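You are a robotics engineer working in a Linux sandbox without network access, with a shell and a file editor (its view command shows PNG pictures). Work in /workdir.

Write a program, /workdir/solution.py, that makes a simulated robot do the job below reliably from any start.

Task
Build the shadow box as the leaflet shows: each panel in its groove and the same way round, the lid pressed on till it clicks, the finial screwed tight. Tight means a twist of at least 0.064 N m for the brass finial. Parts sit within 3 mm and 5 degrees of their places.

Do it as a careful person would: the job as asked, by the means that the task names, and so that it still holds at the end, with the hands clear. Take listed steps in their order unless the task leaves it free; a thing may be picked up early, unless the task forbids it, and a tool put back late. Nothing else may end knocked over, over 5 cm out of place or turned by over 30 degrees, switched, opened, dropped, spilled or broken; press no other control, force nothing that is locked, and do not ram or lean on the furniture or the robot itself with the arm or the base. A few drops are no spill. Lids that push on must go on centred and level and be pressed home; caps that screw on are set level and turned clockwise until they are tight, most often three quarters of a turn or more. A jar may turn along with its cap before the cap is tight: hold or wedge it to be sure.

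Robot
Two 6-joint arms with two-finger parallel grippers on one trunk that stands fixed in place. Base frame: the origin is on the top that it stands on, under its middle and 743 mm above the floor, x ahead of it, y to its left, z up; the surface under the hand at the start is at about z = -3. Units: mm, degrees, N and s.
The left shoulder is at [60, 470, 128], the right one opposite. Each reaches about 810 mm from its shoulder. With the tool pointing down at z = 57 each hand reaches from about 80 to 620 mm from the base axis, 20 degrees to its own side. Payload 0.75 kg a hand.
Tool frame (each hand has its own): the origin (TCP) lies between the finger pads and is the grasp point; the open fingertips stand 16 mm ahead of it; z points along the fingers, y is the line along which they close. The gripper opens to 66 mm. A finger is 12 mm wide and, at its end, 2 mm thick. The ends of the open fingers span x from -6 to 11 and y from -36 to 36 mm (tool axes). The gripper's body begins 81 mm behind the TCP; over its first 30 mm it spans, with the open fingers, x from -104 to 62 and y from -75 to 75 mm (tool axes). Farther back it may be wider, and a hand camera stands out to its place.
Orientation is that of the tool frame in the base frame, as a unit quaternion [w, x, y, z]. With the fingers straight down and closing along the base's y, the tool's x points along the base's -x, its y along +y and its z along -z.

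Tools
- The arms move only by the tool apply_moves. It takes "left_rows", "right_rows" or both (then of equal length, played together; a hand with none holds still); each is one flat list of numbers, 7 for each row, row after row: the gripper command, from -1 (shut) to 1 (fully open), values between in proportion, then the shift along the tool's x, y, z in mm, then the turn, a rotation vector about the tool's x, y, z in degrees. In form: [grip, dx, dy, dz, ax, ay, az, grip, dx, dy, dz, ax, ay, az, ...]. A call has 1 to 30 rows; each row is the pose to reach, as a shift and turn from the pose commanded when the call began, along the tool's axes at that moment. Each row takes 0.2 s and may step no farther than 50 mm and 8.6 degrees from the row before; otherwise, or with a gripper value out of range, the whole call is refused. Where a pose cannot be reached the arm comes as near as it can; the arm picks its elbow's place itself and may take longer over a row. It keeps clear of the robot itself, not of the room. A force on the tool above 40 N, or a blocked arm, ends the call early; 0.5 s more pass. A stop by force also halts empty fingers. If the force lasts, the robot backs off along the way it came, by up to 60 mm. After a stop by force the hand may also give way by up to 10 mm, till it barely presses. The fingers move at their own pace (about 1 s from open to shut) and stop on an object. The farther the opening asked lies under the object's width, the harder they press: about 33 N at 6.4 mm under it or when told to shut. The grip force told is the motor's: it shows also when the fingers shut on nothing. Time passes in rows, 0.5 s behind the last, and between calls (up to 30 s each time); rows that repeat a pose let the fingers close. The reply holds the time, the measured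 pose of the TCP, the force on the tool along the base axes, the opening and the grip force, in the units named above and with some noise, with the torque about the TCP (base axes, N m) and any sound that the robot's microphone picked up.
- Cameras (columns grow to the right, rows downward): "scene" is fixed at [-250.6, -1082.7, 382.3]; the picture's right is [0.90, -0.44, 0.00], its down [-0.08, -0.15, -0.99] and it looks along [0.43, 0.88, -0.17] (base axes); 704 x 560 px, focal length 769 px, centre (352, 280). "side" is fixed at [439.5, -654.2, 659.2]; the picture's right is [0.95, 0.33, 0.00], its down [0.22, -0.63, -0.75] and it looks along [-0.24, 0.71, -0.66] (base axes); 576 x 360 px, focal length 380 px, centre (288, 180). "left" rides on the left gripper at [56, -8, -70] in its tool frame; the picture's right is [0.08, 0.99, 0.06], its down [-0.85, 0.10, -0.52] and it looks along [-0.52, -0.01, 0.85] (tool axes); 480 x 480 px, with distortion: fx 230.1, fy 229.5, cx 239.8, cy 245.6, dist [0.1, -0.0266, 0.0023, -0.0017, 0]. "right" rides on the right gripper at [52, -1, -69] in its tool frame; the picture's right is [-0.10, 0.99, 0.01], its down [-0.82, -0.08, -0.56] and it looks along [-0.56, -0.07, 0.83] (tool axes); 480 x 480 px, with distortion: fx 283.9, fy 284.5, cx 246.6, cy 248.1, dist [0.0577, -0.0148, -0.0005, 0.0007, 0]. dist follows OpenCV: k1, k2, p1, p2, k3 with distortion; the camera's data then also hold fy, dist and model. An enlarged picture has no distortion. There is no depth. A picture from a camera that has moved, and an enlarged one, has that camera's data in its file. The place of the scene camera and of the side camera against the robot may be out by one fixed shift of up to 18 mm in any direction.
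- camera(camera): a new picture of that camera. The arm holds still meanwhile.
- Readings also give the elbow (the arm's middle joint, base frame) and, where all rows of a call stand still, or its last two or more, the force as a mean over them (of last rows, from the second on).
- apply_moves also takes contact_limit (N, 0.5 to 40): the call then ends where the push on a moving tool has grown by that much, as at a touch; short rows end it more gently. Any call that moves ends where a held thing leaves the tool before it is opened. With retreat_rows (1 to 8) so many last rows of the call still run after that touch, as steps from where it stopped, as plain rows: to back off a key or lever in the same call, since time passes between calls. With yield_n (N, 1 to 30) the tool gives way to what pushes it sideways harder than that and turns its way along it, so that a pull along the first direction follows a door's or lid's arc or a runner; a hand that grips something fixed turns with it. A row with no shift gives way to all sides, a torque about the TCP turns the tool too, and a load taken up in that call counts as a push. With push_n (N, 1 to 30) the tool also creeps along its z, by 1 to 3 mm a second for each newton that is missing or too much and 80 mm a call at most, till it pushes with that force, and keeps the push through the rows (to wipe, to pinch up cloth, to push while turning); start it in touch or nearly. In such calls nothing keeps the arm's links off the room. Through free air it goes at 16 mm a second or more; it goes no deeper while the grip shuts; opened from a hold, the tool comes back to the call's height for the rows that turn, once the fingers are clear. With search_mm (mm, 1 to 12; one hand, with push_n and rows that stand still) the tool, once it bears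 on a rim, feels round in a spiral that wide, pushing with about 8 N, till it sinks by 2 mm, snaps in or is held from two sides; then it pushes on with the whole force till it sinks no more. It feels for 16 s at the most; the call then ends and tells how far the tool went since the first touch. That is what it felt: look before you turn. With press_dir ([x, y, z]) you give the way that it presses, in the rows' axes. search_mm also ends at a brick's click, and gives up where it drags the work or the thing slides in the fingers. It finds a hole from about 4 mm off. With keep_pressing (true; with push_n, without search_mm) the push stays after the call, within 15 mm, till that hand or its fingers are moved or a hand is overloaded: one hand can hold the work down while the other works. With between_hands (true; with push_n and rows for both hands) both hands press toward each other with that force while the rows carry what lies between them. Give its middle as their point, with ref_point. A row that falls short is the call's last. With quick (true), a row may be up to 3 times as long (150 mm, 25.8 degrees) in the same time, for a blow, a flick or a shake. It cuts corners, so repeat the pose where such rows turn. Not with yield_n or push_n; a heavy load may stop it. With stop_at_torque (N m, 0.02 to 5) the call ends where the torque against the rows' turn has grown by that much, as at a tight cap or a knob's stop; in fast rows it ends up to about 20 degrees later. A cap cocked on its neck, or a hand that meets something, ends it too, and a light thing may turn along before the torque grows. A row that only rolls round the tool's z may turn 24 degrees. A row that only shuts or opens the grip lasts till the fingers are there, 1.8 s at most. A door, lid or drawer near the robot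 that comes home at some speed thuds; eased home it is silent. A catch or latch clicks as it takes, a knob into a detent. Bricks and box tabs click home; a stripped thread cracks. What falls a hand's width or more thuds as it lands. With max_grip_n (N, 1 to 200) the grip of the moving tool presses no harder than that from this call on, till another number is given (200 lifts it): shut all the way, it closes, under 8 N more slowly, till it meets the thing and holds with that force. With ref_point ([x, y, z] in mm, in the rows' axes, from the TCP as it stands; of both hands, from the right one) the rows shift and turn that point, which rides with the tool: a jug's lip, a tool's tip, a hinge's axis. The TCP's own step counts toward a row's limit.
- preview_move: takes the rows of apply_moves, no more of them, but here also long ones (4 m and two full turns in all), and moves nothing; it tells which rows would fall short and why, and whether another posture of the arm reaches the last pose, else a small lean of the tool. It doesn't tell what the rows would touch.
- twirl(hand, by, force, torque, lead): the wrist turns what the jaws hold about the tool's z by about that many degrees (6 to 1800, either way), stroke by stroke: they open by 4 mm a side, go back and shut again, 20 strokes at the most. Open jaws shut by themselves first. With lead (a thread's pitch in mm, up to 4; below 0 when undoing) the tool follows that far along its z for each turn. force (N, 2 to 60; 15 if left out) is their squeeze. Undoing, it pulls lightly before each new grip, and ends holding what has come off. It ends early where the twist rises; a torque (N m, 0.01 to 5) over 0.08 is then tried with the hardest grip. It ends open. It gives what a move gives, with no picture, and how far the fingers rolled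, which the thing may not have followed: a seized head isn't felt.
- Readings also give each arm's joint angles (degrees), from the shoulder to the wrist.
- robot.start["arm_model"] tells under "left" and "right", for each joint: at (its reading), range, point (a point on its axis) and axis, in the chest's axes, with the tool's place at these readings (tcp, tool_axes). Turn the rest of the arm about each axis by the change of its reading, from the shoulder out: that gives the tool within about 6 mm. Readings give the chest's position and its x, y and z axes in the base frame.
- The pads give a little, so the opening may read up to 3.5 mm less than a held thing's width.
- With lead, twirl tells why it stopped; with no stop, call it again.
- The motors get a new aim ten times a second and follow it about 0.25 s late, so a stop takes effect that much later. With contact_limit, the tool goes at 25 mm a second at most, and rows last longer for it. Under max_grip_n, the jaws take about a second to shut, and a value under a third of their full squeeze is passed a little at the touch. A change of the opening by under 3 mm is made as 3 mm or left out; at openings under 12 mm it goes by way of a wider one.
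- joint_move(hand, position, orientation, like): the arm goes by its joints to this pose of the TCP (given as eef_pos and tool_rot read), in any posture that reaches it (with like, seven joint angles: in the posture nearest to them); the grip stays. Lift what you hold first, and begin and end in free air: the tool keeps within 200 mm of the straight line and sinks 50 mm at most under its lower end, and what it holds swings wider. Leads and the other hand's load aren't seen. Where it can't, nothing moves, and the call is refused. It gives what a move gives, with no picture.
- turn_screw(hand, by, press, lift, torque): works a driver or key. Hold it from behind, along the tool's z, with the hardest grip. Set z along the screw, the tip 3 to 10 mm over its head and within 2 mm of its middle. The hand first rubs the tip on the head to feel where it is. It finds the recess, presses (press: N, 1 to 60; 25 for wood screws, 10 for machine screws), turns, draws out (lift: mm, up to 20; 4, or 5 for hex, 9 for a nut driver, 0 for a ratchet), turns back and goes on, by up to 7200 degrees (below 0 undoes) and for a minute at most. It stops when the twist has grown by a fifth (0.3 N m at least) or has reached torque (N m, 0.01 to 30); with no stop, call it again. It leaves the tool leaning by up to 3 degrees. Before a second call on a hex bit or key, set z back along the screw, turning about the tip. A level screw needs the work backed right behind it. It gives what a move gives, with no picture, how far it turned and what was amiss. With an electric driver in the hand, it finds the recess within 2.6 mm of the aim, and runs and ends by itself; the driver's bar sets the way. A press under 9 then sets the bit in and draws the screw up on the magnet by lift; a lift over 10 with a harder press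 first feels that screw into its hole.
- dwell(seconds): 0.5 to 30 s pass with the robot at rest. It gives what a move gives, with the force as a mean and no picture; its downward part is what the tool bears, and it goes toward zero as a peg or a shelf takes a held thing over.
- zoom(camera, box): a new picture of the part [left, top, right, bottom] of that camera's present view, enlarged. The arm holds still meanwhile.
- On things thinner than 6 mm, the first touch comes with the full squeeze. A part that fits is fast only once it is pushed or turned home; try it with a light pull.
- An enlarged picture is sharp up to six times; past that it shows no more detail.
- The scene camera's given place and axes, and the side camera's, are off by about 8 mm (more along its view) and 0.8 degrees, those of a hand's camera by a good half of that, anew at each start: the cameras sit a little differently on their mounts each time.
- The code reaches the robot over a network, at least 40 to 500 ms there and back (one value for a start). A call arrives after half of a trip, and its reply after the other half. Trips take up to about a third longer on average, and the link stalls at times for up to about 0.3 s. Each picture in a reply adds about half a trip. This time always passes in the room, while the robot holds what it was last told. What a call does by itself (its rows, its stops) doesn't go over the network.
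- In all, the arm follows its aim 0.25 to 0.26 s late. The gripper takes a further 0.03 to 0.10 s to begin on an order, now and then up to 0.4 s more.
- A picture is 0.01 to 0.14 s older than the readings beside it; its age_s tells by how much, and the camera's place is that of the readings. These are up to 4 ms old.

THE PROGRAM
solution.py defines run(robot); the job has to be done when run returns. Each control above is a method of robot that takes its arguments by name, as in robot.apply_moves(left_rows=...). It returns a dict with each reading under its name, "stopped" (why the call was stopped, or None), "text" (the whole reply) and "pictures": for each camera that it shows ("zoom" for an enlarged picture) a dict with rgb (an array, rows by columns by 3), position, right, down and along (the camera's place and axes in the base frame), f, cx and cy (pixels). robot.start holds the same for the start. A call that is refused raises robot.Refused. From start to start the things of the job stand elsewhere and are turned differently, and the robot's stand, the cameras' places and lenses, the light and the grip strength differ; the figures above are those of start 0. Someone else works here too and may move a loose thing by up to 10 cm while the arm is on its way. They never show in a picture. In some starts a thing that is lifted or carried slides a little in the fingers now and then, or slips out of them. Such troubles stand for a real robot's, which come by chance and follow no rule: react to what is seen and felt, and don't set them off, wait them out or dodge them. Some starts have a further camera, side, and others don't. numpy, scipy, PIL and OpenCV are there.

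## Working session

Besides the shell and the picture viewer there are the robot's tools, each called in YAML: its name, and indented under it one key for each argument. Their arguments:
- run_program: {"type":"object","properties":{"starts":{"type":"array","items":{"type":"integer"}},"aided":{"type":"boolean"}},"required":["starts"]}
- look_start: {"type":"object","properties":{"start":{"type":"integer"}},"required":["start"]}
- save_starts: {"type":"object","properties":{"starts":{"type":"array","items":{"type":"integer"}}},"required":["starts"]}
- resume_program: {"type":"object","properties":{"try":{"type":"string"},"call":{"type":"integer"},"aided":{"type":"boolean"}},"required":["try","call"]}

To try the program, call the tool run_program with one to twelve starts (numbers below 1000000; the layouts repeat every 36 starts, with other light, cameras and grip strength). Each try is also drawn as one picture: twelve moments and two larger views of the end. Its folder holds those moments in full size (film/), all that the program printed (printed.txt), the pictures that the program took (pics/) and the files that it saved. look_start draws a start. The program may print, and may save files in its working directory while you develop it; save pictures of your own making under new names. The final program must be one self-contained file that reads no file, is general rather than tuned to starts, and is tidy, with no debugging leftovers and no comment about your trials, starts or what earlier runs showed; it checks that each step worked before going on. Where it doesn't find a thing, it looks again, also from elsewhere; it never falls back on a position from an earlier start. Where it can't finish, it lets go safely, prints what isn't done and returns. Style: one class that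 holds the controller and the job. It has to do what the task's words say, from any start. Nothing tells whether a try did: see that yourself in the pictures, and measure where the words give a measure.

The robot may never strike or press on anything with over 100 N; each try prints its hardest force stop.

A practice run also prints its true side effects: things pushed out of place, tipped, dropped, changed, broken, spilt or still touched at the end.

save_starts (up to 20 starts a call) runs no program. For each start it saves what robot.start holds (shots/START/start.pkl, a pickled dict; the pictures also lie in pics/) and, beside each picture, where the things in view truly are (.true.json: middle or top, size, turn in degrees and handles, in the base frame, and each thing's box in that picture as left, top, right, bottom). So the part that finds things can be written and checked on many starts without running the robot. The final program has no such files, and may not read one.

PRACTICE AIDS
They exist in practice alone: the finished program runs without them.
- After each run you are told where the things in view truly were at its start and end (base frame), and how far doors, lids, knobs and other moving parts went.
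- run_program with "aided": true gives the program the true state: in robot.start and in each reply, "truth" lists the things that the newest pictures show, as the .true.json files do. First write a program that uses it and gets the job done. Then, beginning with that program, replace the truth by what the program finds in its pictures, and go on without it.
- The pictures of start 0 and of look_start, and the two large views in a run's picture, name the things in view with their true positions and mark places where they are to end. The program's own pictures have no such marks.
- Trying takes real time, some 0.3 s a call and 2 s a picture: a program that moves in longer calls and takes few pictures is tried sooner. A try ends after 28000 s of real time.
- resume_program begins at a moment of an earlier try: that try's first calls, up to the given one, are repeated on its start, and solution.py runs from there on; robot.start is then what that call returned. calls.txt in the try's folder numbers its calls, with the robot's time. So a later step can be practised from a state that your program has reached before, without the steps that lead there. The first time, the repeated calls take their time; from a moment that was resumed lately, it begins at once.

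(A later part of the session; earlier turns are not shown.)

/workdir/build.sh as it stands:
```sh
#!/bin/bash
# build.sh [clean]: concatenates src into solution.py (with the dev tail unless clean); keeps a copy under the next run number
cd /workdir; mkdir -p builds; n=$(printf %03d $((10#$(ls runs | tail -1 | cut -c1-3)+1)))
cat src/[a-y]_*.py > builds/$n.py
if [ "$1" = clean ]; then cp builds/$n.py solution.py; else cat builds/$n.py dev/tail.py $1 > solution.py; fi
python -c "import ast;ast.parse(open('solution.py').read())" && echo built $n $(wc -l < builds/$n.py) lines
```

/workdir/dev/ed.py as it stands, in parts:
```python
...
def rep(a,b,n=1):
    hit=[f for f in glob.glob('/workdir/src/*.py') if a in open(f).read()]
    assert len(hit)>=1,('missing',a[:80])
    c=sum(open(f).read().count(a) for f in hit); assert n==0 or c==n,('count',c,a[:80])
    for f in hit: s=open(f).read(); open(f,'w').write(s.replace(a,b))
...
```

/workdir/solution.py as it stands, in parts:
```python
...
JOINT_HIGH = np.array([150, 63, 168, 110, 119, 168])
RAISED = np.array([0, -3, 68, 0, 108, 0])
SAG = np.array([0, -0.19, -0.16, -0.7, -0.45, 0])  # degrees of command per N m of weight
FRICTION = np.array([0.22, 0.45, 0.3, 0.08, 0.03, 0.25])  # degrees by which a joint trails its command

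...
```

```bash
cd /workdir && cat src/e_motion.py
```

```text
    # ------------------------------------------------------------------------------------ keeping clear

    def room(self, points, ignore=(), arm=None):
        """How far points are from the fixtures, the things and, if one arm is named, the other."""
        bodies = [(part, np.eye(4)) for part in FIXTURES + self.unexplored]
        bodies += [(t.hull, self.placing(t)) for t in self.things
                   if t.spot and not any(t is other for other in ignore) and not (arm and t.spot.holder is arm)]
        flat = points.reshape(-1, 3)
        gaps = [(planes[:, :3] @ flat.T + planes[:, 3:]).max(0) for planes in (b.planes @ inv(p) for b, p in bodies)]
        if arm:
            opposite = self.other(arm)
            gaps += [norm(flat - middle, axis=1) - radius - 10
                     for middle, radius in zip(*arm_balls(self.posture(opposite).frames, opposite.opening))]
        return np.min(gaps, 0).reshape(points.shape[:-1])

    def held(self, arm):
        return next((t for t in self.things if t.spot and t.spot.holder is arm), None)

    def clearance(self, arm, q, ignore=()):
        """The least gap round an arm and what it holds, for each row of joint angles."""
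        frames = links(arm.shoulder, np.atleast_2d(q))
        points, radii = arm_balls(frames, arm.opening)
        own = norm(points[:, :6, None] - points[:, None, 8:], axis=-1) - radii[:6, None] - radii[8:] + 25
        thing = self.held(arm)
        if thing:
            points = np.concatenate([points, apply(frames[5] @ self.placing(thing, thing.spot.pose), thing.skin)], 1)
            radii = np.pad(radii, (0, len(thing.skin)))
        gaps = np.minimum(self.room(points, ignore, arm), points[..., 2] - self.table) - radii
        return np.minimum(gaps.min(1), own.min((1, 2)))

    def ease(self, arm, tools, ignore=()):
        """The clearance at each of a stack of tool poses; far below zero where the joints can't do it."""
        q = solve_joints(arm.shoulder, tools)
        gaps, fine = np.full(q.shape[:-1], -1e3), within_limits(q)
        if fine.any():
            gaps[fine] = np.concatenate([self.clearance(arm, part, ignore)
                                         for part in np.array_split(q[fine], fine.sum() // 300 + 1)])
        return gaps

    def route(self, arm, goal):
        """Joint angles to pass on a clear way to goal."""
        start = self.posture(arm).q
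        need = min(22, *self.clearance(arm, [start, goal])) - 4
        ways = [[start, goal]]
        for lift in np.linspace(0.1, 1.3, 150):
            ends = np.array([start, goal])
            vias = ends + np.minimum(lift * self.random.uniform(0.3, 1, (2, 1)), 1) * (RAISED - ends) * [0, 1, 1, 1, 1, 0]
            vias += lift * self.random.normal(size=(2, 6)) * [8, 4, 4, 8, 8, 8]
            ways.append([start, *np.clip(vias, JOINT_LOW, JOINT_HIGH), goal])
        for way in ways:
            if all(self.clearance(arm, np.linspace(a, b, int(norm((b - a) / [2, 2, 2, 3, 3, 6])) + 2)).min() >= need
                   for a, b in zip(way, way[1:])):
                return way[1:]
        raise RuntimeError(f'the {arm.name} arm has no clear way')

    # ------------------------------------------------------------------------------------ moving

    def call(self, control, arm, **arguments):
        """Runs a control that moves an arm, and raises if it was stopped."""
        try:
            self.readings = control(**arguments)
        except self.robot.Refused as refusal:
            raise RuntimeError(f'refused: {refusal}') from refusal
        self.at_rest = False
        if self.readings['stopped']:
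            arm.command = self.read_tool(arm)
            raise RuntimeError(f"stopped: {self.readings['stopped']}")

    def send(self, arm, poses, **options):
        for first in range(0, len(poses), 20):
            batch = poses[first:first + 20]
            steps = inv(arm.command) @ batch
            rows = np.c_[np.full(len(steps), arm.opening / 33 - 1), steps[:, :3, 3],
                         Rotation.from_matrix(steps[:, :3, :3]).as_rotvec(degrees=True)]
            self.call(self.robot.apply_moves, arm, **{arm.name + '_rows': rows.ravel().tolist()}, **options)
            arm.command = batch[-1]

    def anchor(self, arm):
        """Makes the robot's commanded pose the one that is kept here. For free air."""
        quaternion = np.roll(Rotation.from_matrix(arm.command[:3, :3]).as_quat(), 1)
        self.call(self.robot.joint_move, arm, hand=arm.name, position=arm.command[:3, 3].tolist(),
                  orientation=quaternion.tolist(), like=self.readings[arm.name + '_joint angles'])

    def grip(self, arm, opening):
        """Opens or shuts the fingers, and gives the opening that they reach."""
        if opening != arm.opening:
            arm.opening = opening
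            self.send(arm, np.array([arm.command] * 3))
        return self.readings[arm.name + '_opening']

    def follow(self, arm, path, pace=40.0, **options):
        """Passes through true joint angles, at pace mm a row, allowing for the joints' sag and friction."""
        last, poses = self.posture(arm).q, [arm.command]
        for q in path:
            arm.way, last = np.clip(arm.way + (q - last) / 0.15, -1, 1), q
            torques = weight_torques(links(arm.shoulder, q))
            order = q - self.joint_errors(arm, torques) + SAG * torques + FRICTION * arm.way + arm.trim
            begin = solve_joints(arm.shoulder, poses[-1])
            for count in itertools.count(2):
                leg = links(arm.shoulder, np.linspace(begin, order, count))[5]
                steps = inv(leg[:-1]) @ leg[1:]
                if norm(steps[:, :3, 3], axis=1).max() < pace and Rotation.from_matrix(
                        steps[:, :3, :3]).magnitude().max() < np.radians(min(8, pace / 3)):
                    break
            poses += list(leg[1:])
        self.send(arm, np.array(poses[1:] + poses[-1:]), **options)

    def joints_for(self, arm, tools):
        q = solve_joints(arm.shoulder, tools)
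        if not ((q > JOINT_LOW - 5) & (q < JOINT_HIGH + 5)).all():
            raise RuntimeError(f'out of reach for the {arm.name} arm')
        return q

    def travel(self, arm, tool):
        """Takes the tool to a pose in free air, round whatever is in the way."""
        arm.trim = np.zeros(6)
        self.follow(arm, self.route(arm, self.joints_for(arm, tool)), 28 if self.held(arm) else 42)

    def park(self, arm):
        home = shift(240, 290 * arm.side, 330) @ DOWN
        if norm(twist(home, self.posture(arm).tool) * np.repeat([1, 200], 3)) > 30:
            self.travel(arm, home)

    def slide(self, arm, *tools, pace=10.0, **options):
        """Takes the tool through poses in straight lines."""
        path = [self.posture(arm).tool]
        for tool in tools:
            begin, step = path[-1], twist(tool, path[-1])
            path += [nudge(begin, share * step) for share in np.linspace(0, 1, int(norm(step[:3]) / 18) + 2)[1:]]
        self.follow(arm, self.joints_for(arm, np.array(path[1:])), pace, **options)

    def settle(self, arm, tool, points=((0, 0, 10),), within=(0.8, 0.8, 1.5), tries=6):
        """Slides to a pose and corrects till some points of the tool's frame are where they should be."""
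        self.slide(arm, tool)
        goal = self.joints_for(arm, tool)
        for _ in range(tries):
            posture = self.posture(arm)
            if (np.abs(apply(tool, points) - apply(posture.tool, points)) < within).all():
                break
            arm.trim = np.clip(arm.trim + 0.7 * (goal - posture.q), -2, 2)
            self.follow(arm, [goal])

    # ------------------------------------------------------------------------------------ looking

    def snap(self, arm, target=None, radius=0.0):
        """A view from a hand's camera: all of it, or enlarged round a target."""
        if not self.at_rest:
            self.readings, self.at_rest = self.robot.dwell(seconds=0.5), True
        lens = self.robot.start['pictures'][arm.name]
        width = len(lens['rgb'])
        middle, half = np.full(2, width / 2), width / 2
        if target is not None:
            local = apply(inv(self.posture(arm).camera), target)
            slopes = local[:2] / max(local[2], 1)
            half = np.clip(lens['f'] * radius / norm(local) * (1 + slopes @ slopes), 40, half)
            slopes *= 1 + lens.get('dist', [0])[0] * slopes @ slopes
            middle = np.clip(slopes * lens['f'] + (lens['cx'], lens['cy']), half, width - half)
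        reply = self.robot.zoom(camera=arm.name, box=np.r_[middle - half, middle + half].astype(int).tolist())
        view = self.make_view(arm, reply['pictures']['zoom'])
        return view if arm.tone is None else self.balance(view)

    def look(self, arm, target, toward, distance, radius=1e3, past=(), fresh=False):
        """Takes a hand's camera to about a distance from a target, in about a direction, and gives its view.

        The things in past may lie in the line of sight. With fresh, postures unlike earlier ones are preferred.
        """
        count, uniform = 5000, self.random.uniform
        toward = unit(np.asarray(toward, float))
        lines = unit(toward + self.random.normal(size=(count, 3)) * uniform(0, 0.7, (count, 1)))
        far, aside = uniform(0.85, 1.35, count), uniform(-14, 14, count)
        tools = (shift(*target) @ rz(np.degrees(np.arctan2(lines[:, 1], lines[:, 0]))) @ ry(angle(lines, UP))
                 @ shift(z=far * distance) @ DOWN @ rz(uniform(0, 360, count)) @ rx(-21) @ ry(aside) @ inv(arm.mount))
        q = solve_joints(arm.shoulder, tools)
        cost = angle(lines, toward) + 40 * np.abs(far - 1) + 0.2 * np.abs(aside)
        if fresh:
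            earlier = np.array([s.read[arm.name] for s in self.sightings if s.arm is arm] + [self.posture(arm).q])
            cost -= 0.5 * norm((q[:, None] - earlier) * [1, 1, 1, 1, 1, 0.6], axis=2).min(1)
        else:
            cost += 0.03 * norm(q - self.posture(arm).q, axis=1)
        order = np.argsort(cost)
        order = order[within_limits(q[order])]
        for batch in np.array_split(order, len(order) // 150 + 1) if len(order) else ():
            sight = target + lines[batch, None] * np.linspace(40, distance * 0.8, 7)[:, None]
            hidden = np.maximum(20 - self.room(sight, past, arm).min(1), 0)
            fine = self.clearance(arm, q[batch]) > 25
            if fine.any():
                self.travel(arm, tools[batch[fine][(cost[batch] + hidden)[fine].argmin()]])
                return self.snap(arm, target, radius)
        raise RuntimeError(f'the {arm.name} arm has nowhere to look from')

    def look_at(self, arm, thing, toward, slack=0.0, **options):
        return self.look(arm, self.middle(thing), toward, 150 + 1.2 * thing.radius, thing.radius + 20 + slack,
                         self.things, **options)

    def nearest_arm(self, point):
        return self.arms[int(point[1] < 0)]
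```

```bash
cd /workdir && cat src/f_job.py; cat dev/tail.py
```

```text
    # ------------------------------------------------------------------------------------ finding things

    def take_stock(self):
        """Finds the things on the table, and calibrates both arms on the case."""
        for arm in self.arms:
            x, y = self.posture(arm).tool[:2, 3] * 0.85 + arm.shoulder[:2] * 0.15
            self.slide(arm, shift(x, y, 305) @ DOWN, shift(240, 290 * arm.side, 330) @ DOWN, pace=40)
            self.anchor(arm)
            self.grip(arm, NARROW)
        self.survey = []
        for arm in self.arms:
            views = []
            for y, yaw, pitch in (260, 90, 18), (230, 90, 0), (140, 90, -15), (200, 25, -24):
                self.travel(arm, shift(230, y * arm.side, 330) @ rz(-yaw * arm.side) @ ry(pitch) @ DOWN)
                views.append(self.snap(arm))
            if arm.tone is None:
                arm.tone = commonest_colour(np.vstack([v.features[:180:4, ::4].reshape(-1, 3) for v in views[:3]]))
                views = [self.balance(view) for view in views]
            self.survey += views
            self.park(arm)
        self.find(self.case, self.survey)
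        self.find(self.leaflet, self.survey)
        self.unexplored = self.unexplored[:1]
        for arm in self.arms:
            seen = 0
            for slack, x, y in (50, 0, 0.3), (25, 0.6, 0.6), (10, -0.6, 0.6), (0, 0, 1.4), (0, 0, 0), (0, -0.3, 0.8):
                seen += self.see(self.look_at(arm, self.case, (x, y * arm.side, 1), slack, fresh=True), self.case)
            self.park(arm)
            if seen < 4:
                raise RuntimeError('the case was not seen well enough')
        for thing in self.lid, *self.boards:
            self.find(thing, self.survey)
        self.find_panels(self.panels)
        self.unexplored = []
        self.find(self.finial, self.survey)

    def find(self, thing, views=()):
        """Finds a thing in some views, or else by looking round the table from more and more places."""
        lying = np.concatenate([rz(np.arange(0, 360, 30)) @ ry(tilt) for tilt in (90, 60)] + [[np.eye(4)]])
        attitudes, xs, ys = {
            'case': (rz(np.arange(0, 360, 15)), (80, 480), (-220, 220)),
            'leaflet': (rz(np.arange(-114, -65, 8)), (260, 620), (-280, 280)),
            'left board': (rz(np.arange(0, 180, 10)), (0, 550), (80, 500)),
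            'right board': (rz(np.arange(0, 180, 10)), (0, 550), (-500, -80)),
            'lid': (shift(z=12) @ rz(np.arange(0, 180, 12)), (-60, 550), (-520, 520)),
            'finial': (np.concatenate([shift(z=z) @ lying for z in (10, 26)]), (-100, 560), (-560, 580)),
        }[thing.name]

        def allowed(x, y):
            return xs[0] < x < xs[1] and ys[0] < y < ys[1]

        def found_in(pictures):
            if thing is not self.finial:
                return self.locate(thing, pictures, attitudes, allowed)
            for glint in [point for point in self.glints(pictures) if allowed(*point[:2])][:2]:
                arm = self.nearest_arm(glint)
                close = [self.look(arm, glint, (x, 0, 1), 200, 45, self.boards) for x in both(0.4)]
                if self.locate(thing, close, attitudes, allowed):
                    return True
            return False

        last = [self.middle(thing)] * 2 if thing.spot else []
        thing.spot = None
        if views and found_in(views):
            return
        places = np.c_[tuple(grid((120, 330), (-300, -100, 100, 300, 420), [0]))]
        places = sorted(places, key=lambda place: norm(place - (last[0] if last else (np.mean(xs), np.mean(ys), 0))))
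        for place in last + places:
            arm = self.nearest_arm(place)
            self.park(self.other(arm))
            self.grip(arm, NARROW)
            sideways = np.r_[0.3 * unit(self.random.normal(size=2)), 0]
            if found_in([self.look(arm, place, UP + sign * sideways, 370, past=self.things) for sign in (1, -1)]):
                return
        raise RuntimeError(f'the {thing.name} is not to be found')

    def glints(self, views):
        """Places near the table where small patches of brass show, the clearest first."""
        found = []
        for view in views:
            view.pose = self.posture(view.arm, view.read).camera
            brass = likeness(view.features, BRASS)
            patch = cv2.GaussianBlur(brass, (0, 0), 3) - 1.5 * cv2.GaussianBlur(brass, (0, 0), 14)
            pixels = np.argwhere((patch == ndimage.maximum_filter(patch, 25)) & (patch > 0.12))[:, ::-1]
            eye, lines = view.pose[:3, 3], sight_lines(view, pixels)
            points = eye + lines * (self.table + 15 - eye[2]) / np.minimum(lines[:, 2:], -1e-3)
            printed = cast(view, pixels, [(self.leaflet.rough, self.placing(self.leaflet))])[1] >= 0
            found += zip(patch[tuple(pixels[~printed].T[::-1])], points[~printed])
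        places = []
        for _, point in sorted(found, key=lambda entry: -entry[0]):
            if all(norm(point - place) > 40 for place in places):
                places.append(point)
        return places

    def find_panels(self, panels):
        """Looks at each board from both sides, and places the panels in its slots."""
        views = []
        for arm, board in zip(self.arms, self.boards):
            self.park(self.other(arm))
            views.append([self.look(arm, self.on(board, z=45)[:3, 3], (self.where(board) @ rx(tilt))[:3, 2], 330, 160,
                                    self.things) for tilt in both(22)])
            if not any([self.see(view, board) for view in views[-1]]):
                self.find(board, views[-1])
        self.sort_panels(views, panels)
        for panel in panels:
            if not any([self.see(view, panel) for view in views[panel.slot[0] is self.boards[1]]]):
                raise RuntimeError(f'the {panel.name} is not in any slot')

    # ------------------------------------------------------------------------------------ handling

    def check_again(self, arm, thing):
        """Looks from where the hand is whether a thing is still in its place, and notes small shifts."""
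        self.suppose(thing, self.where(thing), (2.5, 2.5, 1), (0.7, 0.7, 2))
        if not self.see(self.snap(arm, self.middle(thing), thing.radius + 25), thing):
            raise RuntimeError(f'the {thing.name} is no longer where it was')

    def pick(self, arm, thing, grasp, width, opening):
        """Grips a thing where it is width thick. grasp is the tool's pose in the thing's frame."""
        self.park(self.other(arm))
        self.travel(arm, self.where(thing) @ grasp @ shift(z=-80))
        self.grip(arm, max(opening, 50))
        self.check_again(arm, thing)
        self.grip(arm, opening)
        self.settle(arm, self.where(thing) @ grasp @ shift(z=-30), within=2.5, tries=2)
        self.settle(arm, self.where(thing) @ grasp, within=1.0)
        reached = self.grip(arm, 0)
        if not -3.6 < reached - width * self.scale < 2:
            raise RuntimeError(f'the {thing.name} is not between the fingers')
        tool = self.posture(arm).tool
        in_hand = nudge(inv(grasp), twist(inv(tool) @ self.where(thing), inv(grasp)) * [1, 0, 1, 0, 1, 0])
        self.suppose(thing, tool @ in_hand, (2, 0.5, 2), (0.4, 2, 0.4), arm)

    def lift(self, arm, height):
        self.slide(arm, shift(z=height) @ self.posture(arm).tool)

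    def tool_for(self, thing, pose):
        """Where the tool has to be for the thing that it holds to have a pose."""
        return pose @ inv(thing.spot.pose)

    def let_go(self, arm, opening):
        """Opens the fingers and draws the hand back along them."""
        thing = self.held(arm)
        if thing:
            self.suppose(thing, self.where(thing), 5, 4)
        self.grip(arm, opening)
        self.slide(arm, self.posture(arm).tool @ shift(z=-55), pace=15)

    # ------------------------------------------------------------------------------------ the case

    def place_case(self):
        """Stands the case where both hands reach over it and each camera can face the panels."""
        case = self.case
        x, y, skew, flip = grid(np.arange(150, 331, 15), np.arange(-75, 76, 15), (0, -15, 15, -30, 30), (0, 180))
        places = np.concatenate([[self.where(case)], shift(x, y, self.table) @ rz(skew + flip)])
        gaps = self.room(apply(self.placing(case, places), case.skin), [case]).min(1)
        elbow = np.min([solve_joints(arm.shoulder, places @ shift(z=255) @ DOWN)[:, 2] for arm in self.arms], 0)
        cost = (np.abs((heading(places) + 90) % 180 - 90) ** 2 / 100 + norm(places[:, :2, 3] - (215, 0), axis=1) / 10
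                + np.maximum(45 - gaps, 0) / 3 + 100 * (gaps < 12) + 3 * np.maximum(38 - elbow, 0))
        if cost[0] < cost.min() + 6:
            return
        best = np.argsort(cost)[:60]
        along, tilt, flip = grid((0, -18, 18), (0, -15, 15, -28, 28), (0, 180))
        grasps = shift(along, 33.5 * self.scale, CASE_TOP * self.scale - 6) @ ry(tilt) @ rz(flip) @ DOWN @ shift(-4)
        plans = []
        for arm in self.arms:
            self.park(arm)
        for arm in self.arms:
            tools = places[np.r_[0, best], None] @ grasps
            fine = np.all([self.ease(arm, poses, [case]) > 10
                           for poses in (tools, tools @ shift(z=-80), shift(z=70) @ tools)], 0)
            total = cost[best, None] + np.abs(along) / 4 + np.abs(tilt) / 8 + 1e3 * ~(fine[0] & fine[1:])
            place, grasp = np.unravel_index(total.argmin(), total.shape)
            plans.append((total.min(), arm, places[best[place]], grasps[grasp]))
        total, arm, place, grasp = min(plans, key=lambda plan: plan[0])
        if total > 1e3:
            raise RuntimeError('no hand can bring the case near')
        self.pick(arm, case, grasp, 4, 26)
        self.lift(arm, 55)
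        self.travel(arm, self.tool_for(case, shift(z=55) @ place))
        self.settle(arm, self.tool_for(case, shift(z=22) @ place), within=3, tries=2)
        self.slide(arm, self.tool_for(case, shift(z=-1) @ place), pace=4)
        self.let_go(arm, 26)
        if not self.see(self.look_at(arm, case, (0, 0.4 * arm.side, 1), 20), case):
            raise RuntimeError('the case is not where it was put')

    # ------------------------------------------------------------------------------------ the panels

    def watch(self, watcher, height, yaw, rise=28, distance=270, radius=125):
        """A view of the case, round a point at some height, from the watcher's side of it."""
        across = self.where(self.case)[:3, 1]
        across = rz(yaw)[:3, :3] @ across * np.sign(across[1]) * watcher.side
        self.grip(watcher, NARROW)
        return self.look(watcher, self.on(self.case, z=height)[:3, 3], across + UP * np.tan(np.radians(rise)), distance,
                         radius, [self.case, self.held(self.other(watcher)), *self.fitted])

    def renew(self, *things):
        """Allows for the case having been nudged and a held thing having slid."""
        for thing in things:
            holder = thing.spot.holder
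            self.suppose(thing, self.where(thing), *((2, 0.3, 2), (0.2, 2, 0.2)) if holder else (2, 1), holder)

    def fit_panel(self, panel, groove):
        case = self.case
        if not panel.spot.holder:
            self.take_panel(panel)
        arm = panel.spot.holder
        watcher = self.other(arm)

        def entry(height, inset=0.75, tilt=0.0):
            """The tool's pose with the panel's lower right corner so high over the case and so far from its wall."""
            corner = self.on(case, CASE_INNER - inset, groove, CASE_TOP + height) @ ry(tilt)
            return self.tool_for(panel, corner @ shift(-PANEL_HALF * self.scale, 0, PANEL_HEIGHT * self.scale))

        def corners():
            """The panel's lower corners, from the groove's mouth."""
            return apply(inv(self.on(case, 0, groove, CASE_TOP)) @ self.placing(panel), lower_corners)

        def measure(view):
            if not all([self.see(view, thing) for thing in (panel, case)]):
                raise RuntimeError(f'the {panel.name} and the case were not both seen')

        lower_corners = box(both(PANEL_HALF), [0], [-PANEL_HEIGHT])
        self.travel(arm, entry(28))
        self.renew(case, panel)
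        view = self.watch(watcher, 125, -25)
        if self.fit(view, panel, rz(180)).support > self.fit(view, panel).support + 3:
            self.suppose(panel, self.where(panel) @ rz(180), (2, 0.5, 2), (0.4, 2, 0.4), arm)
            measure(view)
            self.park(watcher)
            self.travel(arm, entry(28))
        else:
            measure(view)
        self.settle(arm, entry(12, 2.5, 4), within=2, tries=2)
        measure(self.watch(watcher, 125, 25))
        self.settle(arm, entry(5, 2.5, 4), apply(panel.spot.pose, lower_corners), (1.0, 0.9, 2.0))
        self.slide(arm, entry(-5, 2.5, 4), pace=3)
        self.dbg('in', corners())
        self.slide(arm, entry(-5, -1.5, 4), pace=3)
        self.dbg('slid', corners())
        self.slide(arm, entry(-13, -1.0, 3.5), entry(-20, -0.5, 2), pace=3)
        self.dbg('down', corners())
        self.renew(case, panel)
        measure(self.snap(watcher, self.on(case, z=110)[:3, 3], 125))
        self.dbg('seen', corners())
        if corners()[:, 2].max() > -7 or np.abs(corners()[:, 1]).max() > 4:
            self.lift(arm, 30)
            raise RuntimeError(f'the {panel.name} did not enter its groove')
        self.slide(arm, entry(-35), entry(-75), pace=6)
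        self.dbg('deep', corners())
        self.settle(arm, entry(-86 if groove == GROOVES[0] else -91), within=(3, 3, 1.5), tries=2)
        self.dbg('end', corners())
        self.let_go(arm, 13)
        seat = self.on(case, 0, groove, CASE_FLOOR + PANEL_HEIGHT)
        self.suppose(panel, seat, (1, 1, 3), 0.5)
        self.renew(case)
        view = self.watch(watcher, 90, 0, 50)
        self.see(view, case), self.see(view, panel)
        self.dbg('seat', corners())
        self.fitted.append(panel)

    def take_panel(self, panel):
        """Draws a panel out of its slot by the middle of its top edge."""
        arm = self.nearest_arm(self.middle(panel))
        tilt, flip = grid((0, -12, 12), (0, 180))
        grasps = shift(z=-8) @ ry(tilt) @ rz(flip) @ DOWN @ shift(-4, 0, -15)
        tools = self.where(panel) @ grasps
        over = self.on(self.case, z=CASE_TOP + PANEL_HEIGHT + 28)
        gaps = np.min([self.ease(arm, poses, [panel]) for poses in (tools, shift(z=130) @ tools)], 0)
        cost = np.maximum(25 - gaps, 0) + np.abs(tilt) + np.abs(solve_joints(arm.shoulder, tools)[:, 5]) / 60
        cost += 500 * ~within_limits(solve_joints(arm.shoulder, over @ grasps))
        self.pick(arm, panel, grasps[cost.argmin()], 3, 22)
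        self.lift(arm, 125)

    # ------------------------------------------------------------------------------------ all of it

    def run(self):
        self.take_stock()
        self.place_case()
        for panel, groove in zip(self.panels, GROOVES):
            self.fit_panel(panel, groove)


def run(robot):
    ShadowBoxBuilder(robot).run()


# ======== dev tail
import pickle, time, os, sys, traceback
np.set_printoptions(suppress=True,precision=1,linewidth=220)
cv2.setNumThreads(1)
class Rec:
    def __init__(s,r): s.r=r; s.start=r.start; s.Refused=r.Refused; s.f=open('rec.pkl','wb'); pickle.dump(r.start,s.f); s.n=0; s.last=r.start
    def __getattr__(s,name):
        def f(**kw):
            try: out=getattr(s.r,name)(**kw)
            except s.Refused as e: pickle.dump((name,kw,str(e)),s.f); raise
            s.n+=1; o=dict(out); o['pictures']={k:{**p,'rgb':cv2.imencode('.png',p['rgb'])[1]} for k,p in (out.get('pictures') or {}).items()}
            pickle.dump((name,kw,o),s.f); s.f.flush(); s.last=out; return out
        return f
class Dev(ShadowBoxBuilder):
    nv=0; draw_all=False; out='.'
    def dbg(s,*a):
        print(f"[{s.robot.n} t{s.readings['t']:.0f}]",*[np.array2string(x.ravel()) if isinstance(x,np.ndarray) else f'{x:.2f}' if isinstance(x,float) else x for x in a],file=s.log,flush=True)
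    def make_view(s,arm,p):
        v=super().make_view(arm,p); v.rgb=p['rgb']; s.nv+=1; v.id=s.robot.n
        for t in s.robot.last.get('truth') or []: s.truth[t['name']]=t
        return v
    def fit(s,*a,**k):
        s.lastfit=super().fit(*a,**k); return s.lastfit
    def overlay(s,v,t,pose,tag=''):
        im=v.rgb[:,:,::-1].copy(); P=s.placing(t,pose); c=visible_edges(v,t.solids,P,s.screens(v,t),6)
        for p,bd in zip(project(v,apply(P,c.points))[0],c.border): cv2.circle(im,tuple((p*8).astype(int).tolist()),7,(255,0,255) if bd else (255,0,0),-1,cv2.LINE_AA,3)
        cv2.imwrite(f'{s.out}/o{v.id:03d}_{t.name.split()[0]}{tag}.jpg',im)
    def see(s,v,t):
        before=s.expectation(v.arm,v.read,t.spot)[0]; ok=super().see(v,t); f=s.lastfit
        s.dbg('  see' if ok else '  MISS',v.id,v.arm.name[0],t.name,f.share,f.count,twist(s.expectation(v.arm,v.read,t.spot)[0],before)*[1,1,1,57,57,57],*(['misfit',s.sightings[-1].misfit] if ok else []))
        if s.draw_all or not ok: s.overlay(v,t,f.pose,'' if ok else '_x')
        return ok
    def settle(s,arm,tool,points=((0,0,10),),*a,**k):
        n=s.robot.n; r=super().settle(arm,tool,points,*a,**k); s.dbg('  settle',s.robot.n-n,apply(s.posture(arm).tool,points)-apply(tool,points)); return r
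    def call(s,control,arm,**kw):
        try: super().call(control,arm,**kw)
        finally:
            x=[l for l in s.readings.get('text','').split('\n') if l and not l.startswith(('t:','left_','right_','chest','left joints','right joints'))]
            if x: s.dbg('  TEXT',x)
    def grip(s,arm,o):
        r=super().grip(arm,o)
        if o==0: s.dbg('  grip',r)
        return r
def traced(name):
    f=getattr(ShadowBoxBuilder,name)
    def g(s,*a,**k):
        s.dbg('>',name,*[x.name for x in a if hasattr(x,'name')],'cpu',int(time.process_time()),'scale',f'{s.scale:.4f}')
        if name in ('fit_panel','fit_lid','fit_finial'):
            pickle.dump({k:v for k,v in s.__dict__.items() if k not in('robot','log','survey','lastfit')}|{'start':s.robot.start},open(f'{s.out}/state{s.robot.n}.pkl','wb')) if name!='fit_panel' else 0
        try: return f(s,*a,**k)
        except RuntimeError as e: s.dbg('FAIL',name,str(e)); raise
    setattr(Dev,name,g)
for n in 'take_stock find find_panels pick place_case fit_panel fit_lid fit_finial stand_finial screw_finial recover let_go inspect'.split():
    if hasattr(ShadowBoxBuilder,n): traced(n)
def run(robot):
    B=Dev(Rec(robot)); B.log=open('log.txt','w'); B.truth={}
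    try: B.run()
    except RuntimeError as e: print('ERR',e)
    finally: B.dbg('END cpu',int(time.process_time()))
```

```bash
cd /workdir && cat dev/ed.py dev/replay.py sheet.py && python - <<'E'
import sys; sys.path.insert(0,'dev')
from ed import *
rep("RAISED = np.array([0, -3, 68, 0, 108, 0])\n","RAISED = np.array([0, -3, 68, 0, 108, 0])\nNARROW = 13  # an opening at which the fingers hide little\n")
E
cat > dev/names.py <<'E'
import sys,ast,builtins,symtable,re
src=open('solution.py').read()
top=symtable.symtable(src,'s','exec'); known={s.get_name() for s in top.get_symbols() if s.is_assigned() or s.is_imported() or s.is_namespace()}|set(dir(builtins))
used=set()
def walk(t):
    for s in t.get_symbols():
        if s.is_global() and s.is_referenced():
            used.add(s.get_name())
            if s.get_name() not in known: print('UNDEFINED',s.get_name(),'in',t.get_name())
    for c in t.get_children(): walk(c)
walk(top)
main=src.split('# ======== dev tail')[0]
attrs=set(re.findall(r'self\.(\w+)',main)); defs=set(re.findall(r'def (\w+)',main))|{n.attr for n in ast.walk(ast.parse(main)) if isinstance(n,ast.Attribute) and isinstance(n.ctx,ast.Store)}|{'dbg','USUAL','SPREAD'}
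if attrs-defs: print('UNDEFINED ATTR',attrs-defs)
if len(sys.argv)>1:
    print('unused',[s.get_name() for s in top.get_symbols() if s.get_name() not in used and not s.is_referenced()],[d for d in re.findall(r'    def (\w+)',main) if len(re.findall(r'\b'+d+r'\b',main))<2])
E
echo 'python dev/names.py' >> build.sh; ./build.sh; python dev/names.py 1
```

```text
import glob,re
def rep(a,b,n=1):
    hit=[f for f in glob.glob('/workdir/src/*.py') if a in open(f).read()]
    assert len(hit)>=1,('missing',a[:80])
    c=sum(open(f).read().count(a) for f in hit); assert n==0 or c==n,('count',c,a[:80])
    for f in hit: s=open(f).read(); open(f,'w').write(s.replace(a,b))
def fn(name,new):
    "replace a def (top level or method) by new text"
    for f in sorted(glob.glob('/workdir/src/[a-y]*.py')):
        s=open(f).read(); m=re.search(r'^( {0,4})def '+name+r'\(.*\n(?:(?:\1 .*)?\n)*',s,re.M)
        if m:
            old=m.group(0); tail=old[len(old.rstrip('\n')):]
            open(f,'w').write(s.replace(old,new.strip('\n')+tail if new else '')); return
    raise Exception('missing '+name)
"usage: replay.py RUN [stopcall]; redraws overlays in v/r; uses src now (or run's own code with OWN=1)"
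import sys,glob,os,pickle,shutil; sys.path[:0]=['/workdir/dev','/workdir']
def replay(run,stop=10**9,own=False,draw=True):
    d=glob.glob(f'/workdir/runs/{run}')[0]
    src=open(f'/workdir/builds/{os.path.basename(d)[:3]}.py').read() if own else ''.join(open(f).read() for f in sorted(glob.glob('/workdir/src/[a-y]_*.py')))
    src+=open('/workdir/dev/tail.py').read(); G={'__name__':'sol'}; open('/workdir/v/solr.py','w').write(src); exec(compile(src,'/workdir/v/solr.py','exec'),G)
    class Stop(BaseException): pass
    class Play:
        class Refused(Exception): pass
        def __init__(s): s.f=open(d+'/rec.pkl','rb'); s.start=s.last=pickle.load(s.f); s.n=0
        def __getattr__(s,name):
            def f(**kw):
                if s.n>=stop: raise Stop
                try: nm,k,o=pickle.load(s.f)
                except EOFError: raise Stop
                if nm!=name or set(k)!=set(kw): print('diverged at',s.n,nm,name); raise Stop
                if isinstance(o,str): raise s.Refused(o)
                for p in o['pictures'].values(): p['rgb']=G['cv2'].imdecode(p['rgb'],1)
                s.n+=1; s.last=o; return o
            return f
    shutil.rmtree('/workdir/v/r',ignore_errors=True); os.makedirs('/workdir/v/r')
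    B=G['Dev'](Play()); B.out='/workdir/v/r'; B.log=open('/workdir/v/r/log.txt','w'); B.truth={}; B.draw_all=draw
    return B,G,Stop
def go(B,Stop):
    try: B.run()
    except (Stop,RuntimeError) as e: pass
if __name__=='__main__':
    B,G,Stop=replay(sys.argv[1],int(sys.argv[2]) if len(sys.argv)>2 else 10**9,bool(os.environ.get('OWN'))); go(B,Stop)
import cv2, numpy as np, sys
def sheet(ims, out, cols, size=None, labels=None):
    o=[]
    for i,im in enumerate(ims):
        lab=None
        if isinstance(im,str): lab=im.split('/')[-1][:-4]; im=cv2.imread(im)
        if labels: lab=str(labels[i])
        if size:
            s=min(size[0]/im.shape[1],size[1]/im.shape[0])
            im=cv2.resize(im,None,fx=s,fy=s,interpolation=cv2.INTER_AREA if s<1 else cv2.INTER_CUBIC)[:size[1],:size[0]]
            c=np.zeros((size[1],size[0],3),np.uint8); c[:im.shape[0],:im.shape[1]]=im; im=c
        im=im.copy()
        if lab: cv2.putText(im,lab,(3,14),0,.5,(0,0,0),3);cv2.putText(im,lab,(3,14),0,.5,(0,255,255),1)
        o.append(im)
    while len(o)%cols: o.append(o[0]*0)
    cv2.imwrite(out,np.vstack([np.hstack(o[i:i+cols]) for i in range(0,len(o),cols)]))
if __name__=='__main__':
    sheet(sys.argv[4:],sys.argv[1],int(sys.argv[2]),(int(sys.argv[3]),)*2)
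built 013 1223 lines
unused ['lean', 'run', 'os', 'sys', 'traceback'] ['__init__']
```

run_program:
  starts: [24,111]
  aided: true

```text
start 24: the program ran to its end; ended at 223 s after 95 calls; force stops 0; side effects: none; picture: runs/013_start24/film.png
truly, at the start (base frame, mm): grooved case middle [276.0, -17.0, 52.0], turned -87.0 degrees; sky panel middle [326.0, -300.0, 49.0], turned 80.0 degrees; hills panel middle [399.0, 212.0, 49.0], turned -102.0 degrees; village panel middle [289.0, -294.0, 49.0], turned 81.0 degrees; forest panel middle [445.0, 203.0, 49.0], turned 78.0 degrees; stag panel middle [352.0, 222.0, 49.0], turned -102.0 degrees; clear pane middle [251.0, -287.0, 49.0], turned -100.0 degrees; gabled lid middle [152.0, -272.0, 38.0], turned -131.0 degrees; brass finial middle [242.0, 340.0, 7.0], turned -10.0 degrees; slotted board middle [375.0, 217.0, 5.0], turned -102.0 degrees; shadow box leaflet middle [525.0, -96.0, 130.0], turned -104.0 degrees; panel board middle [246.0, -287.0, 5.0], turned -100.0 degrees
truly, at the end (base frame, mm): grooved case middle [276.0, -17.0, 52.0], turned -87.0 degrees; sky panel middle [326.0, -300.0, 49.0], turned 80.0 degrees; hills panel middle [399.0, 212.0, 49.0], turned -102.0 degrees; village panel middle [289.0, -294.0, 49.0], turned 81.0 degrees; forest panel middle [445.0, 203.0, 49.0], turned 78.0 degrees; stag panel middle [352.0, 222.0, 49.0], turned -102.0 degrees; clear pane middle [251.0, -287.0, 49.0], turned -100.0 degrees; gabled lid middle [152.0, -272.0, 38.0], turned -131.0 degrees; brass finial middle [242.0, 340.0, 7.0], turned -10.0 degrees; panel board middle [246.0, -287.0, 5.0], turned -100.0 degrees; slotted board middle [375.0, 217.0, 5.0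], turned -102.0 degrees
ERR the sky panel is not in any slot

start 111: the program ran to its end; ended at 198 s after 98 calls; force stops 0; side effects: none; picture: runs/013_start111/film.png
truly, at the start (base frame, mm): grooved case middle [299.0, 51.0, 57.0], turned -28.0 degrees; sky panel middle [393.0, -177.0, 53.0], turned 97.0 degrees; hills panel middle [309.0, -188.0, 53.0], turned 97.0 degrees; village panel middle [332.0, 306.0, 53.0], turned 98.0 degrees; forest panel middle [351.0, -182.0, 53.0], turned 97.0 degrees; stag panel middle [227.0, 291.0, 53.0], turned 98.0 degrees; clear pane middle [279.0, 298.0, 53.0], turned 98.0 degrees; gabled lid middle [239.0, -291.0, 37.0], turned -58.0 degrees; brass finial middle [93.0, 286.0, 7.0], turned -171.0 degrees; shadow box leaflet middle [521.0, 50.0, 129.0], turned -86.0 degrees; panel board middle [304.0, -188.0, 5.0], turned -83.0 degrees; slotted board middle [253.0, 294.0, 5.0], turned -82.0 degrees
truly, at the end (base frame, mm): grooved case middle [299.0, 51.0, 57.0], turned -28.0 degrees; sky panel middle [393.0, -177.0, 53.0], turned 97.0 degrees; hills panel middle [309.0, -188.0, 53.0], turned 97.0 degrees; village panel middle [332.0, 306.0, 53.0], turned 98.0 degrees; forest panel middle [351.0, -182.0, 53.0], turned 97.0 degrees; stag panel middle [227.0, 291.0, 53.0], turned 98.0 degrees; clear pane middle [279.0, 298.0, 53.0], turned 98.0 degrees; gabled lid middle [239.0, -291.0, 37.0], turned -58.0 degrees; brass finial middle [93.0, 286.0, 7.0], turned -171.0 degrees; panel board middle [304.0, -188.0, 5.0], turned -83.0 degrees; slotted board middle [253.0, 294.0, 5.0], turned -82.0 degrees; shadow box leaflet middle [521.0, 50.0, 129.0], turned -86.0 degrees
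ERR the sky panel is not in any slot
```

```bash
cd /workdir && cat runs/013_start24/log.txt | cut -c1-150; tail -22 runs/013_start111/log.txt | cut -c1-150; ls runs/013_start24 runs/013_start111
```

```text
[0 t0] > take_stock cpu 0 scale 1.0000
[32 t54] > find case cpu 0 scale 1.0000
[32 t54]   see 31 r case 0.92 329 [ -0.8 -11.7  -3.4   0.    0.    1.4] misfit 4.24
[32 t54]   see 18 l case 0.91 300 [-4.8 -4.4  3.1  0.  -0.   0.8] misfit 0.18
[32 t54]   see 28 r case 0.87 247 [ 1.4 -2.1 -0.9 -0.   0.   0.3] misfit 0.08
[32 t54]   see 15 l case 0.87 242 [ 0.7 -1.3  0.  -0.  -0.  -0.1] misfit 0.32
[32 t54]   see 9 l case 0.90 116 [-0.3 -0.3  1.6 -0.   0.  -0.1] misfit 0.18
[32 t54]   see 22 r case 0.81 98 [ 1.1 -0.1 -0.1  0.  -0.   0.1] misfit 0.16
[32 t54]   see 12 l case 0.99 76 [-0.  -1.   0.6 -0.  -0.  -0. ] misfit 0.92
[32 t54]   see 25 r case 0.82 82 [ 0.   0.2 -0.1  0.   0.   0. ] misfit 0.14
[32 t54] > find leaflet cpu 8 scale 0.9473
[32 t54]   see 31 r leaflet 0.77 201 [-1.4 -0.3  2.4  0.  -0.   0.2] misfit 0.13
[32 t54]   MISS 25 r leaflet 0.64 184 [0. 0. 0. 0. 0. 0.]
[32 t54]   see 22 r leaflet 0.86 150 [-1.3 -2.3 -1.2  0.  -0.  -0.2] misfit 1.59
[32 t54]   see 18 l leaflet 0.75 157 [ 0.4 -0.2  0.2  0.  -0.  -0.1] misfit 0.88
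[32 t54]   see 28 r leaflet 0.87 111 [ 0.2 -0.1  0.2 -0.   0.  -0. ] misfit 1.12
[32 t54]   see 15 l leaflet 0.89 101 [ 0.5 -0.7 -0.2  0.  -0.  -0. ] misfit 0.40
[32 t54]   see 12 l leaflet 0.77 97 [ 0.2  0.2 -0.7 -0.  -0.  -0. ] misfit 1.15
[32 t54]   see 9 l leaflet 0.92 69 [ 0.2  0.1 -0.  -0.   0.  -0. ] misfit 0.59
[36 t73]   see 36 l case 0.88 408 [ 0.2  1.5  0.1  0.  -0.   0. ] misfit 0.28
[40 t84]   see 40 l case 0.95 601 [-0.7 -0.6  0.3 -0.   0.   0. ] misfit 0.63
[43 t91]   see 43 l case 0.92 567 [-0.  -0.1  0.5  0.  -0.  -0. ] misfit 0.53
[46 t97]   see 46 l case 0.94 503 [ 0.4  0.1 -0.5  0.  -0.  -0. ] misfit 1.33
[50 t105]   see 50 l case 0.85 579 [ 0.  -0.1  0.1  0.  -0.  -0. ] misfit 0.74
[55 t118]   see 55 l case 0.97 609 [-0.3 -0.1  0.1 -0.   0.   0. ] misfit 0.24
[61 t136]   see 61 r case 0.89 386 [ 0.5  0.2  0.2 -0.  -0.   0.1] misfit 0.73
[66 t150]   see 66 r case 0.97 540 [ 0.4  0.3  0.1 -0.  -0.   0. ] misfit 1.22
[69 t156]   see 69 r case 0.98 444 [ 0.2  0.1  0.3 -0.  -0.   0. ] misfit 1.92
[73 t165]   see 73 r case 0.93 514 [ 0.2  0.   0.2 -0.  -0.   0. ] misfit 1.42
[76 t170]   see 76 r case 0.87 530 [-0.3 -0.3 -0.  -0.  -0.  -0. ] misfit 3.94
[80 t181]   see 80 r case 0.94 567 [ 0.2  0.1 -0.1  0.  -0.   0. ] misfit 1.07
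[82 t190] > find lid cpu 10 scale 0.9446
[82 t190]   see 25 r lid 0.92 284 [ 0.  0.  0.  0. -0.  0.] misfit 0.00
[82 t190]   see 22 r lid 0.90 206 [-0.1 -0.1  0.4 -0.1  0.1  0. ] misfit 0.19
[82 t190]   see 12 l lid 0.89 128 [-0.2 -0.  -0.7 -0.1  0.   0. ] misfit 0.37
[82 t190]   see 9 l lid 0.92 92 [ 0.   0.  -0.2 -0.1  0.   0. ] misfit 0.83
[82 t190]   see 15 l lid 0.87 64 [ 0.1 -0.   0.1 -0.  -0.  -0. ] misfit 0.29
[82 t190]   MISS 18 l lid 0.00 0 [0. 0. 0. 0. 0. 0.]
[82 t190]   MISS 28 r lid 0.00 0 [0. 0. 0. 0. 0. 0.]
[82 t190]   MISS 31 r lid 0.00 0 [0. 0. 0. 0. 0. 0.]
[82 t190] > find left board cpu 13 scale 0.9449
[82 t190]   see 12 l left board 0.90 183 [-0.  0. -0.  0.  0. -0.] misfit 0.96
[82 t190]   see 9 l left board 0.96 101 [ 0.2  0.2 -0.  -0.   0.  -0. ] misfit 1.83
[82 t190]   see 18 l left board 0.80 103 [ 0.  -0.1  0.   0.   0.   0. ] misfit 0.32
[82 t190]   see 31 r left board 0.92 80 [-0.1 -0.1  0.1 -0.   0.  -0. ] misfit 1.87
[82 t190]   see 15 l left board 0.93 51 [-0. -0. -0. -0. -0. -0.] misfit 0.03
[82 t190]   see 28 r left board 0.98 60 [ 0.1 -0.   0.   0.   0.  -0. ] misfit 1.18
[82 t190]   see 22 r left board 1.00 22 [ 0.1  0.  -0.  -0.  -0.   0. ] misfit 1.50
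[82 t190]   see 25 r left board 1.00 16 [ 0. -0.  0. -0. -0.  0.] misfit 0.38
[82 t190] > find right board cpu 17 scale 0.9451
[82 t190]   see 22 r right board 0.85 89 [-11.   -7.7  -0.   -0.   -0.   -0. ] misfit 0.02
[82 t190]   see 25 r right board 0.66 85 [-0.1  0.  -0.  -0.  -0.   0.1] misfit 0.05
[82 t190]   see 12 l right board 0.74 49 [ 0.   0.1  0.  -0.  -0.  -0. ] misfit 1.67
[82 t190]   see 15 l right board 0.97 30 [ 0.   0.1  0.  -0.  -0.  -0. ] misfit 1.62
[82 t190]   see 9 l right board 0.66 39 [ 0.  0.  0. -0. -0. -0.] misfit 1.07
[82 t190]   see 31 r right board 0.57 14 [ 0.1  0.1 -0.  -0.  -0.   0.1] misfit 0.74
[82 t190]   MISS 18 l right board 0.00 0 [0. 0. 0. 0. 0. 0.]
[82 t190]   MISS 28 r right board 0.00 0 [0. 0. 0. 0. 0. 0.]
[82 t190] > find_panels cpu 20 scale 0.9454
[88 t209]   see 85 l left board 0.90 226 [-0.2  0.1 -0.1 -0.   0.  -0. ] misfit 1.23
[88 t209]   see 88 l left board 0.97 162 [ 0.3  0.3 -0.4  0.  -0.   0. ] misfit 2.99
[95 t222]   see 92 r right board 0.55 180 [-0.  -0.2 -0.1 -0.  -0.   0. ] misfit 0.45
[95 t222]   see 95 r right board 0.61 211 [ 0.2 -0.2 -0.  -0.  -0.   0.1] misfit 2.49
[95 t222]   MISS 92 r sky panel 0.11 165 [0. 0. 0. 0. 0. 0.]
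[95 t222]   MISS 95 r sky panel 0.14 148 [0. 0. 0. 0. 0. 0.]
[95 t222] FAIL find_panels the sky panel is not in any slot
[95 t222] FAIL take_stock the sky panel is not in any slot
[95 t222] END cpu 28
[85 t167]   see 31 r left board 0.70 22 [-0.   0.   0.1  0.   0.  -0. ] misfit 0.37
[85 t167]   MISS 22 r left board 0.37 19 [0. 0. 0. 0. 0. 0.]
[85 t167]   MISS 15 l left board 0.00 0 [0. 0. 0. 0. 0. 0.]
[85 t167] > find right board cpu 19 scale 1.0570
[85 t167]   see 31 r right board 0.90 125 [-0.1 -0.   0.  -0.   0.   0. ] misfit 0.22
[85 t167]   MISS 25 r right board 0.54 164 [0. 0. 0. 0. 0. 0.]
[85 t167]   see 18 l right board 0.91 105 [-0.2  0.3  0.  -0.   0.   0. ] misfit 1.94
[85 t167]   MISS 28 r right board 0.45 102 [0. 0. 0. 0. 0. 0.]
[85 t167]   see 15 l right board 0.91 69 [ 0.1  0.1  0.  -0.  -0.  -0. ] misfit 0.30
[85 t167]   MISS 22 r right board 0.41 102 [0. 0. 0. 0. 0. 0.]
[85 t167]   see 9 l right board 0.56 52 [-0.1  0.2 -0.  -0.  -0.  -0. ] misfit 1.22
[85 t167]   see 12 l right board 0.55 43 [-0.   0.1 -0.  -0.  -0.  -0. ] misfit 0.44
[85 t167] > find_panels cpu 22 scale 1.0571
[91 t186]   see 88 l left board 0.91 186 [-0.2  0.1 -0.2  0.   0.   0. ] misfit 2.78
[91 t186]   see 91 l left board 0.95 190 [ 0.3  0.1 -0.3 -0.  -0.  -0. ] misfit 4.04
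[98 t197]   see 95 r right board 0.74 221 [ 0.2 -0.3  0.  -0.  -0.   0.1] misfit 1.36
[98 t197]   see 98 r right board 0.60 165 [ 0.  -0.5 -0.1 -0.  -0.  -0. ] misfit 1.39
[98 t197]   MISS 95 r sky panel 0.14 169 [0. 0. 0. 0. 0. 0.]
[98 t197]   MISS 98 r sky panel 0.17 187 [0. 0. 0. 0. 0. 0.]
[98 t197] FAIL find_panels the sky panel is not in any slot
[98 t197] FAIL take_stock the sky panel is not in any slot
[98 t197] END cpu 30
runs/013_start111:
calls.txt
film
film.png
log.txt
o015_left_x.jpg
o018_lid_x.jpg
o022_left_x.jpg
o022_right_x.jpg
o025_left_x.jpg
o025_right_x.jpg
o028_lid_x.jpg
o028_right_x.jpg
o031_lid_x.jpg
o095_sky_x.jpg
o098_sky_x.jpg
pics
printed.txt
rec.pkl
solution.py

runs/013_start24:
calls.txt
film
film.png
log.txt
o018_lid_x.jpg
o018_right_x.jpg
o025_leaflet_x.jpg
o028_lid_x.jpg
o028_right_x.jpg
o031_lid_x.jpg
o092_sky_x.jpg
o095_sky_x.jpg
pics
printed.txt
rec.pkl
solution.py
```

```bash
cd /workdir && export OMP_NUM_THREADS=1 && time python dev/replay.py 013_start24 && mkdir -p v/k && cp v/r/o092_right.jpg v/r/o095_right.jpg v/r/o022_right.jpg v/k/ && python dev/replay.py 013_start111 && python sheet.py v/a.jpg 3 420 v/k/o092_right.jpg v/k/o095_right.jpg v/k/o022_right.jpg v/r/o095_right.jpg v/r/o098_right.jpg v/r/o098_sky_x.jpg
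```

```text
real	0m29.094s
user	0m28.927s
sys	0m0.115s
```

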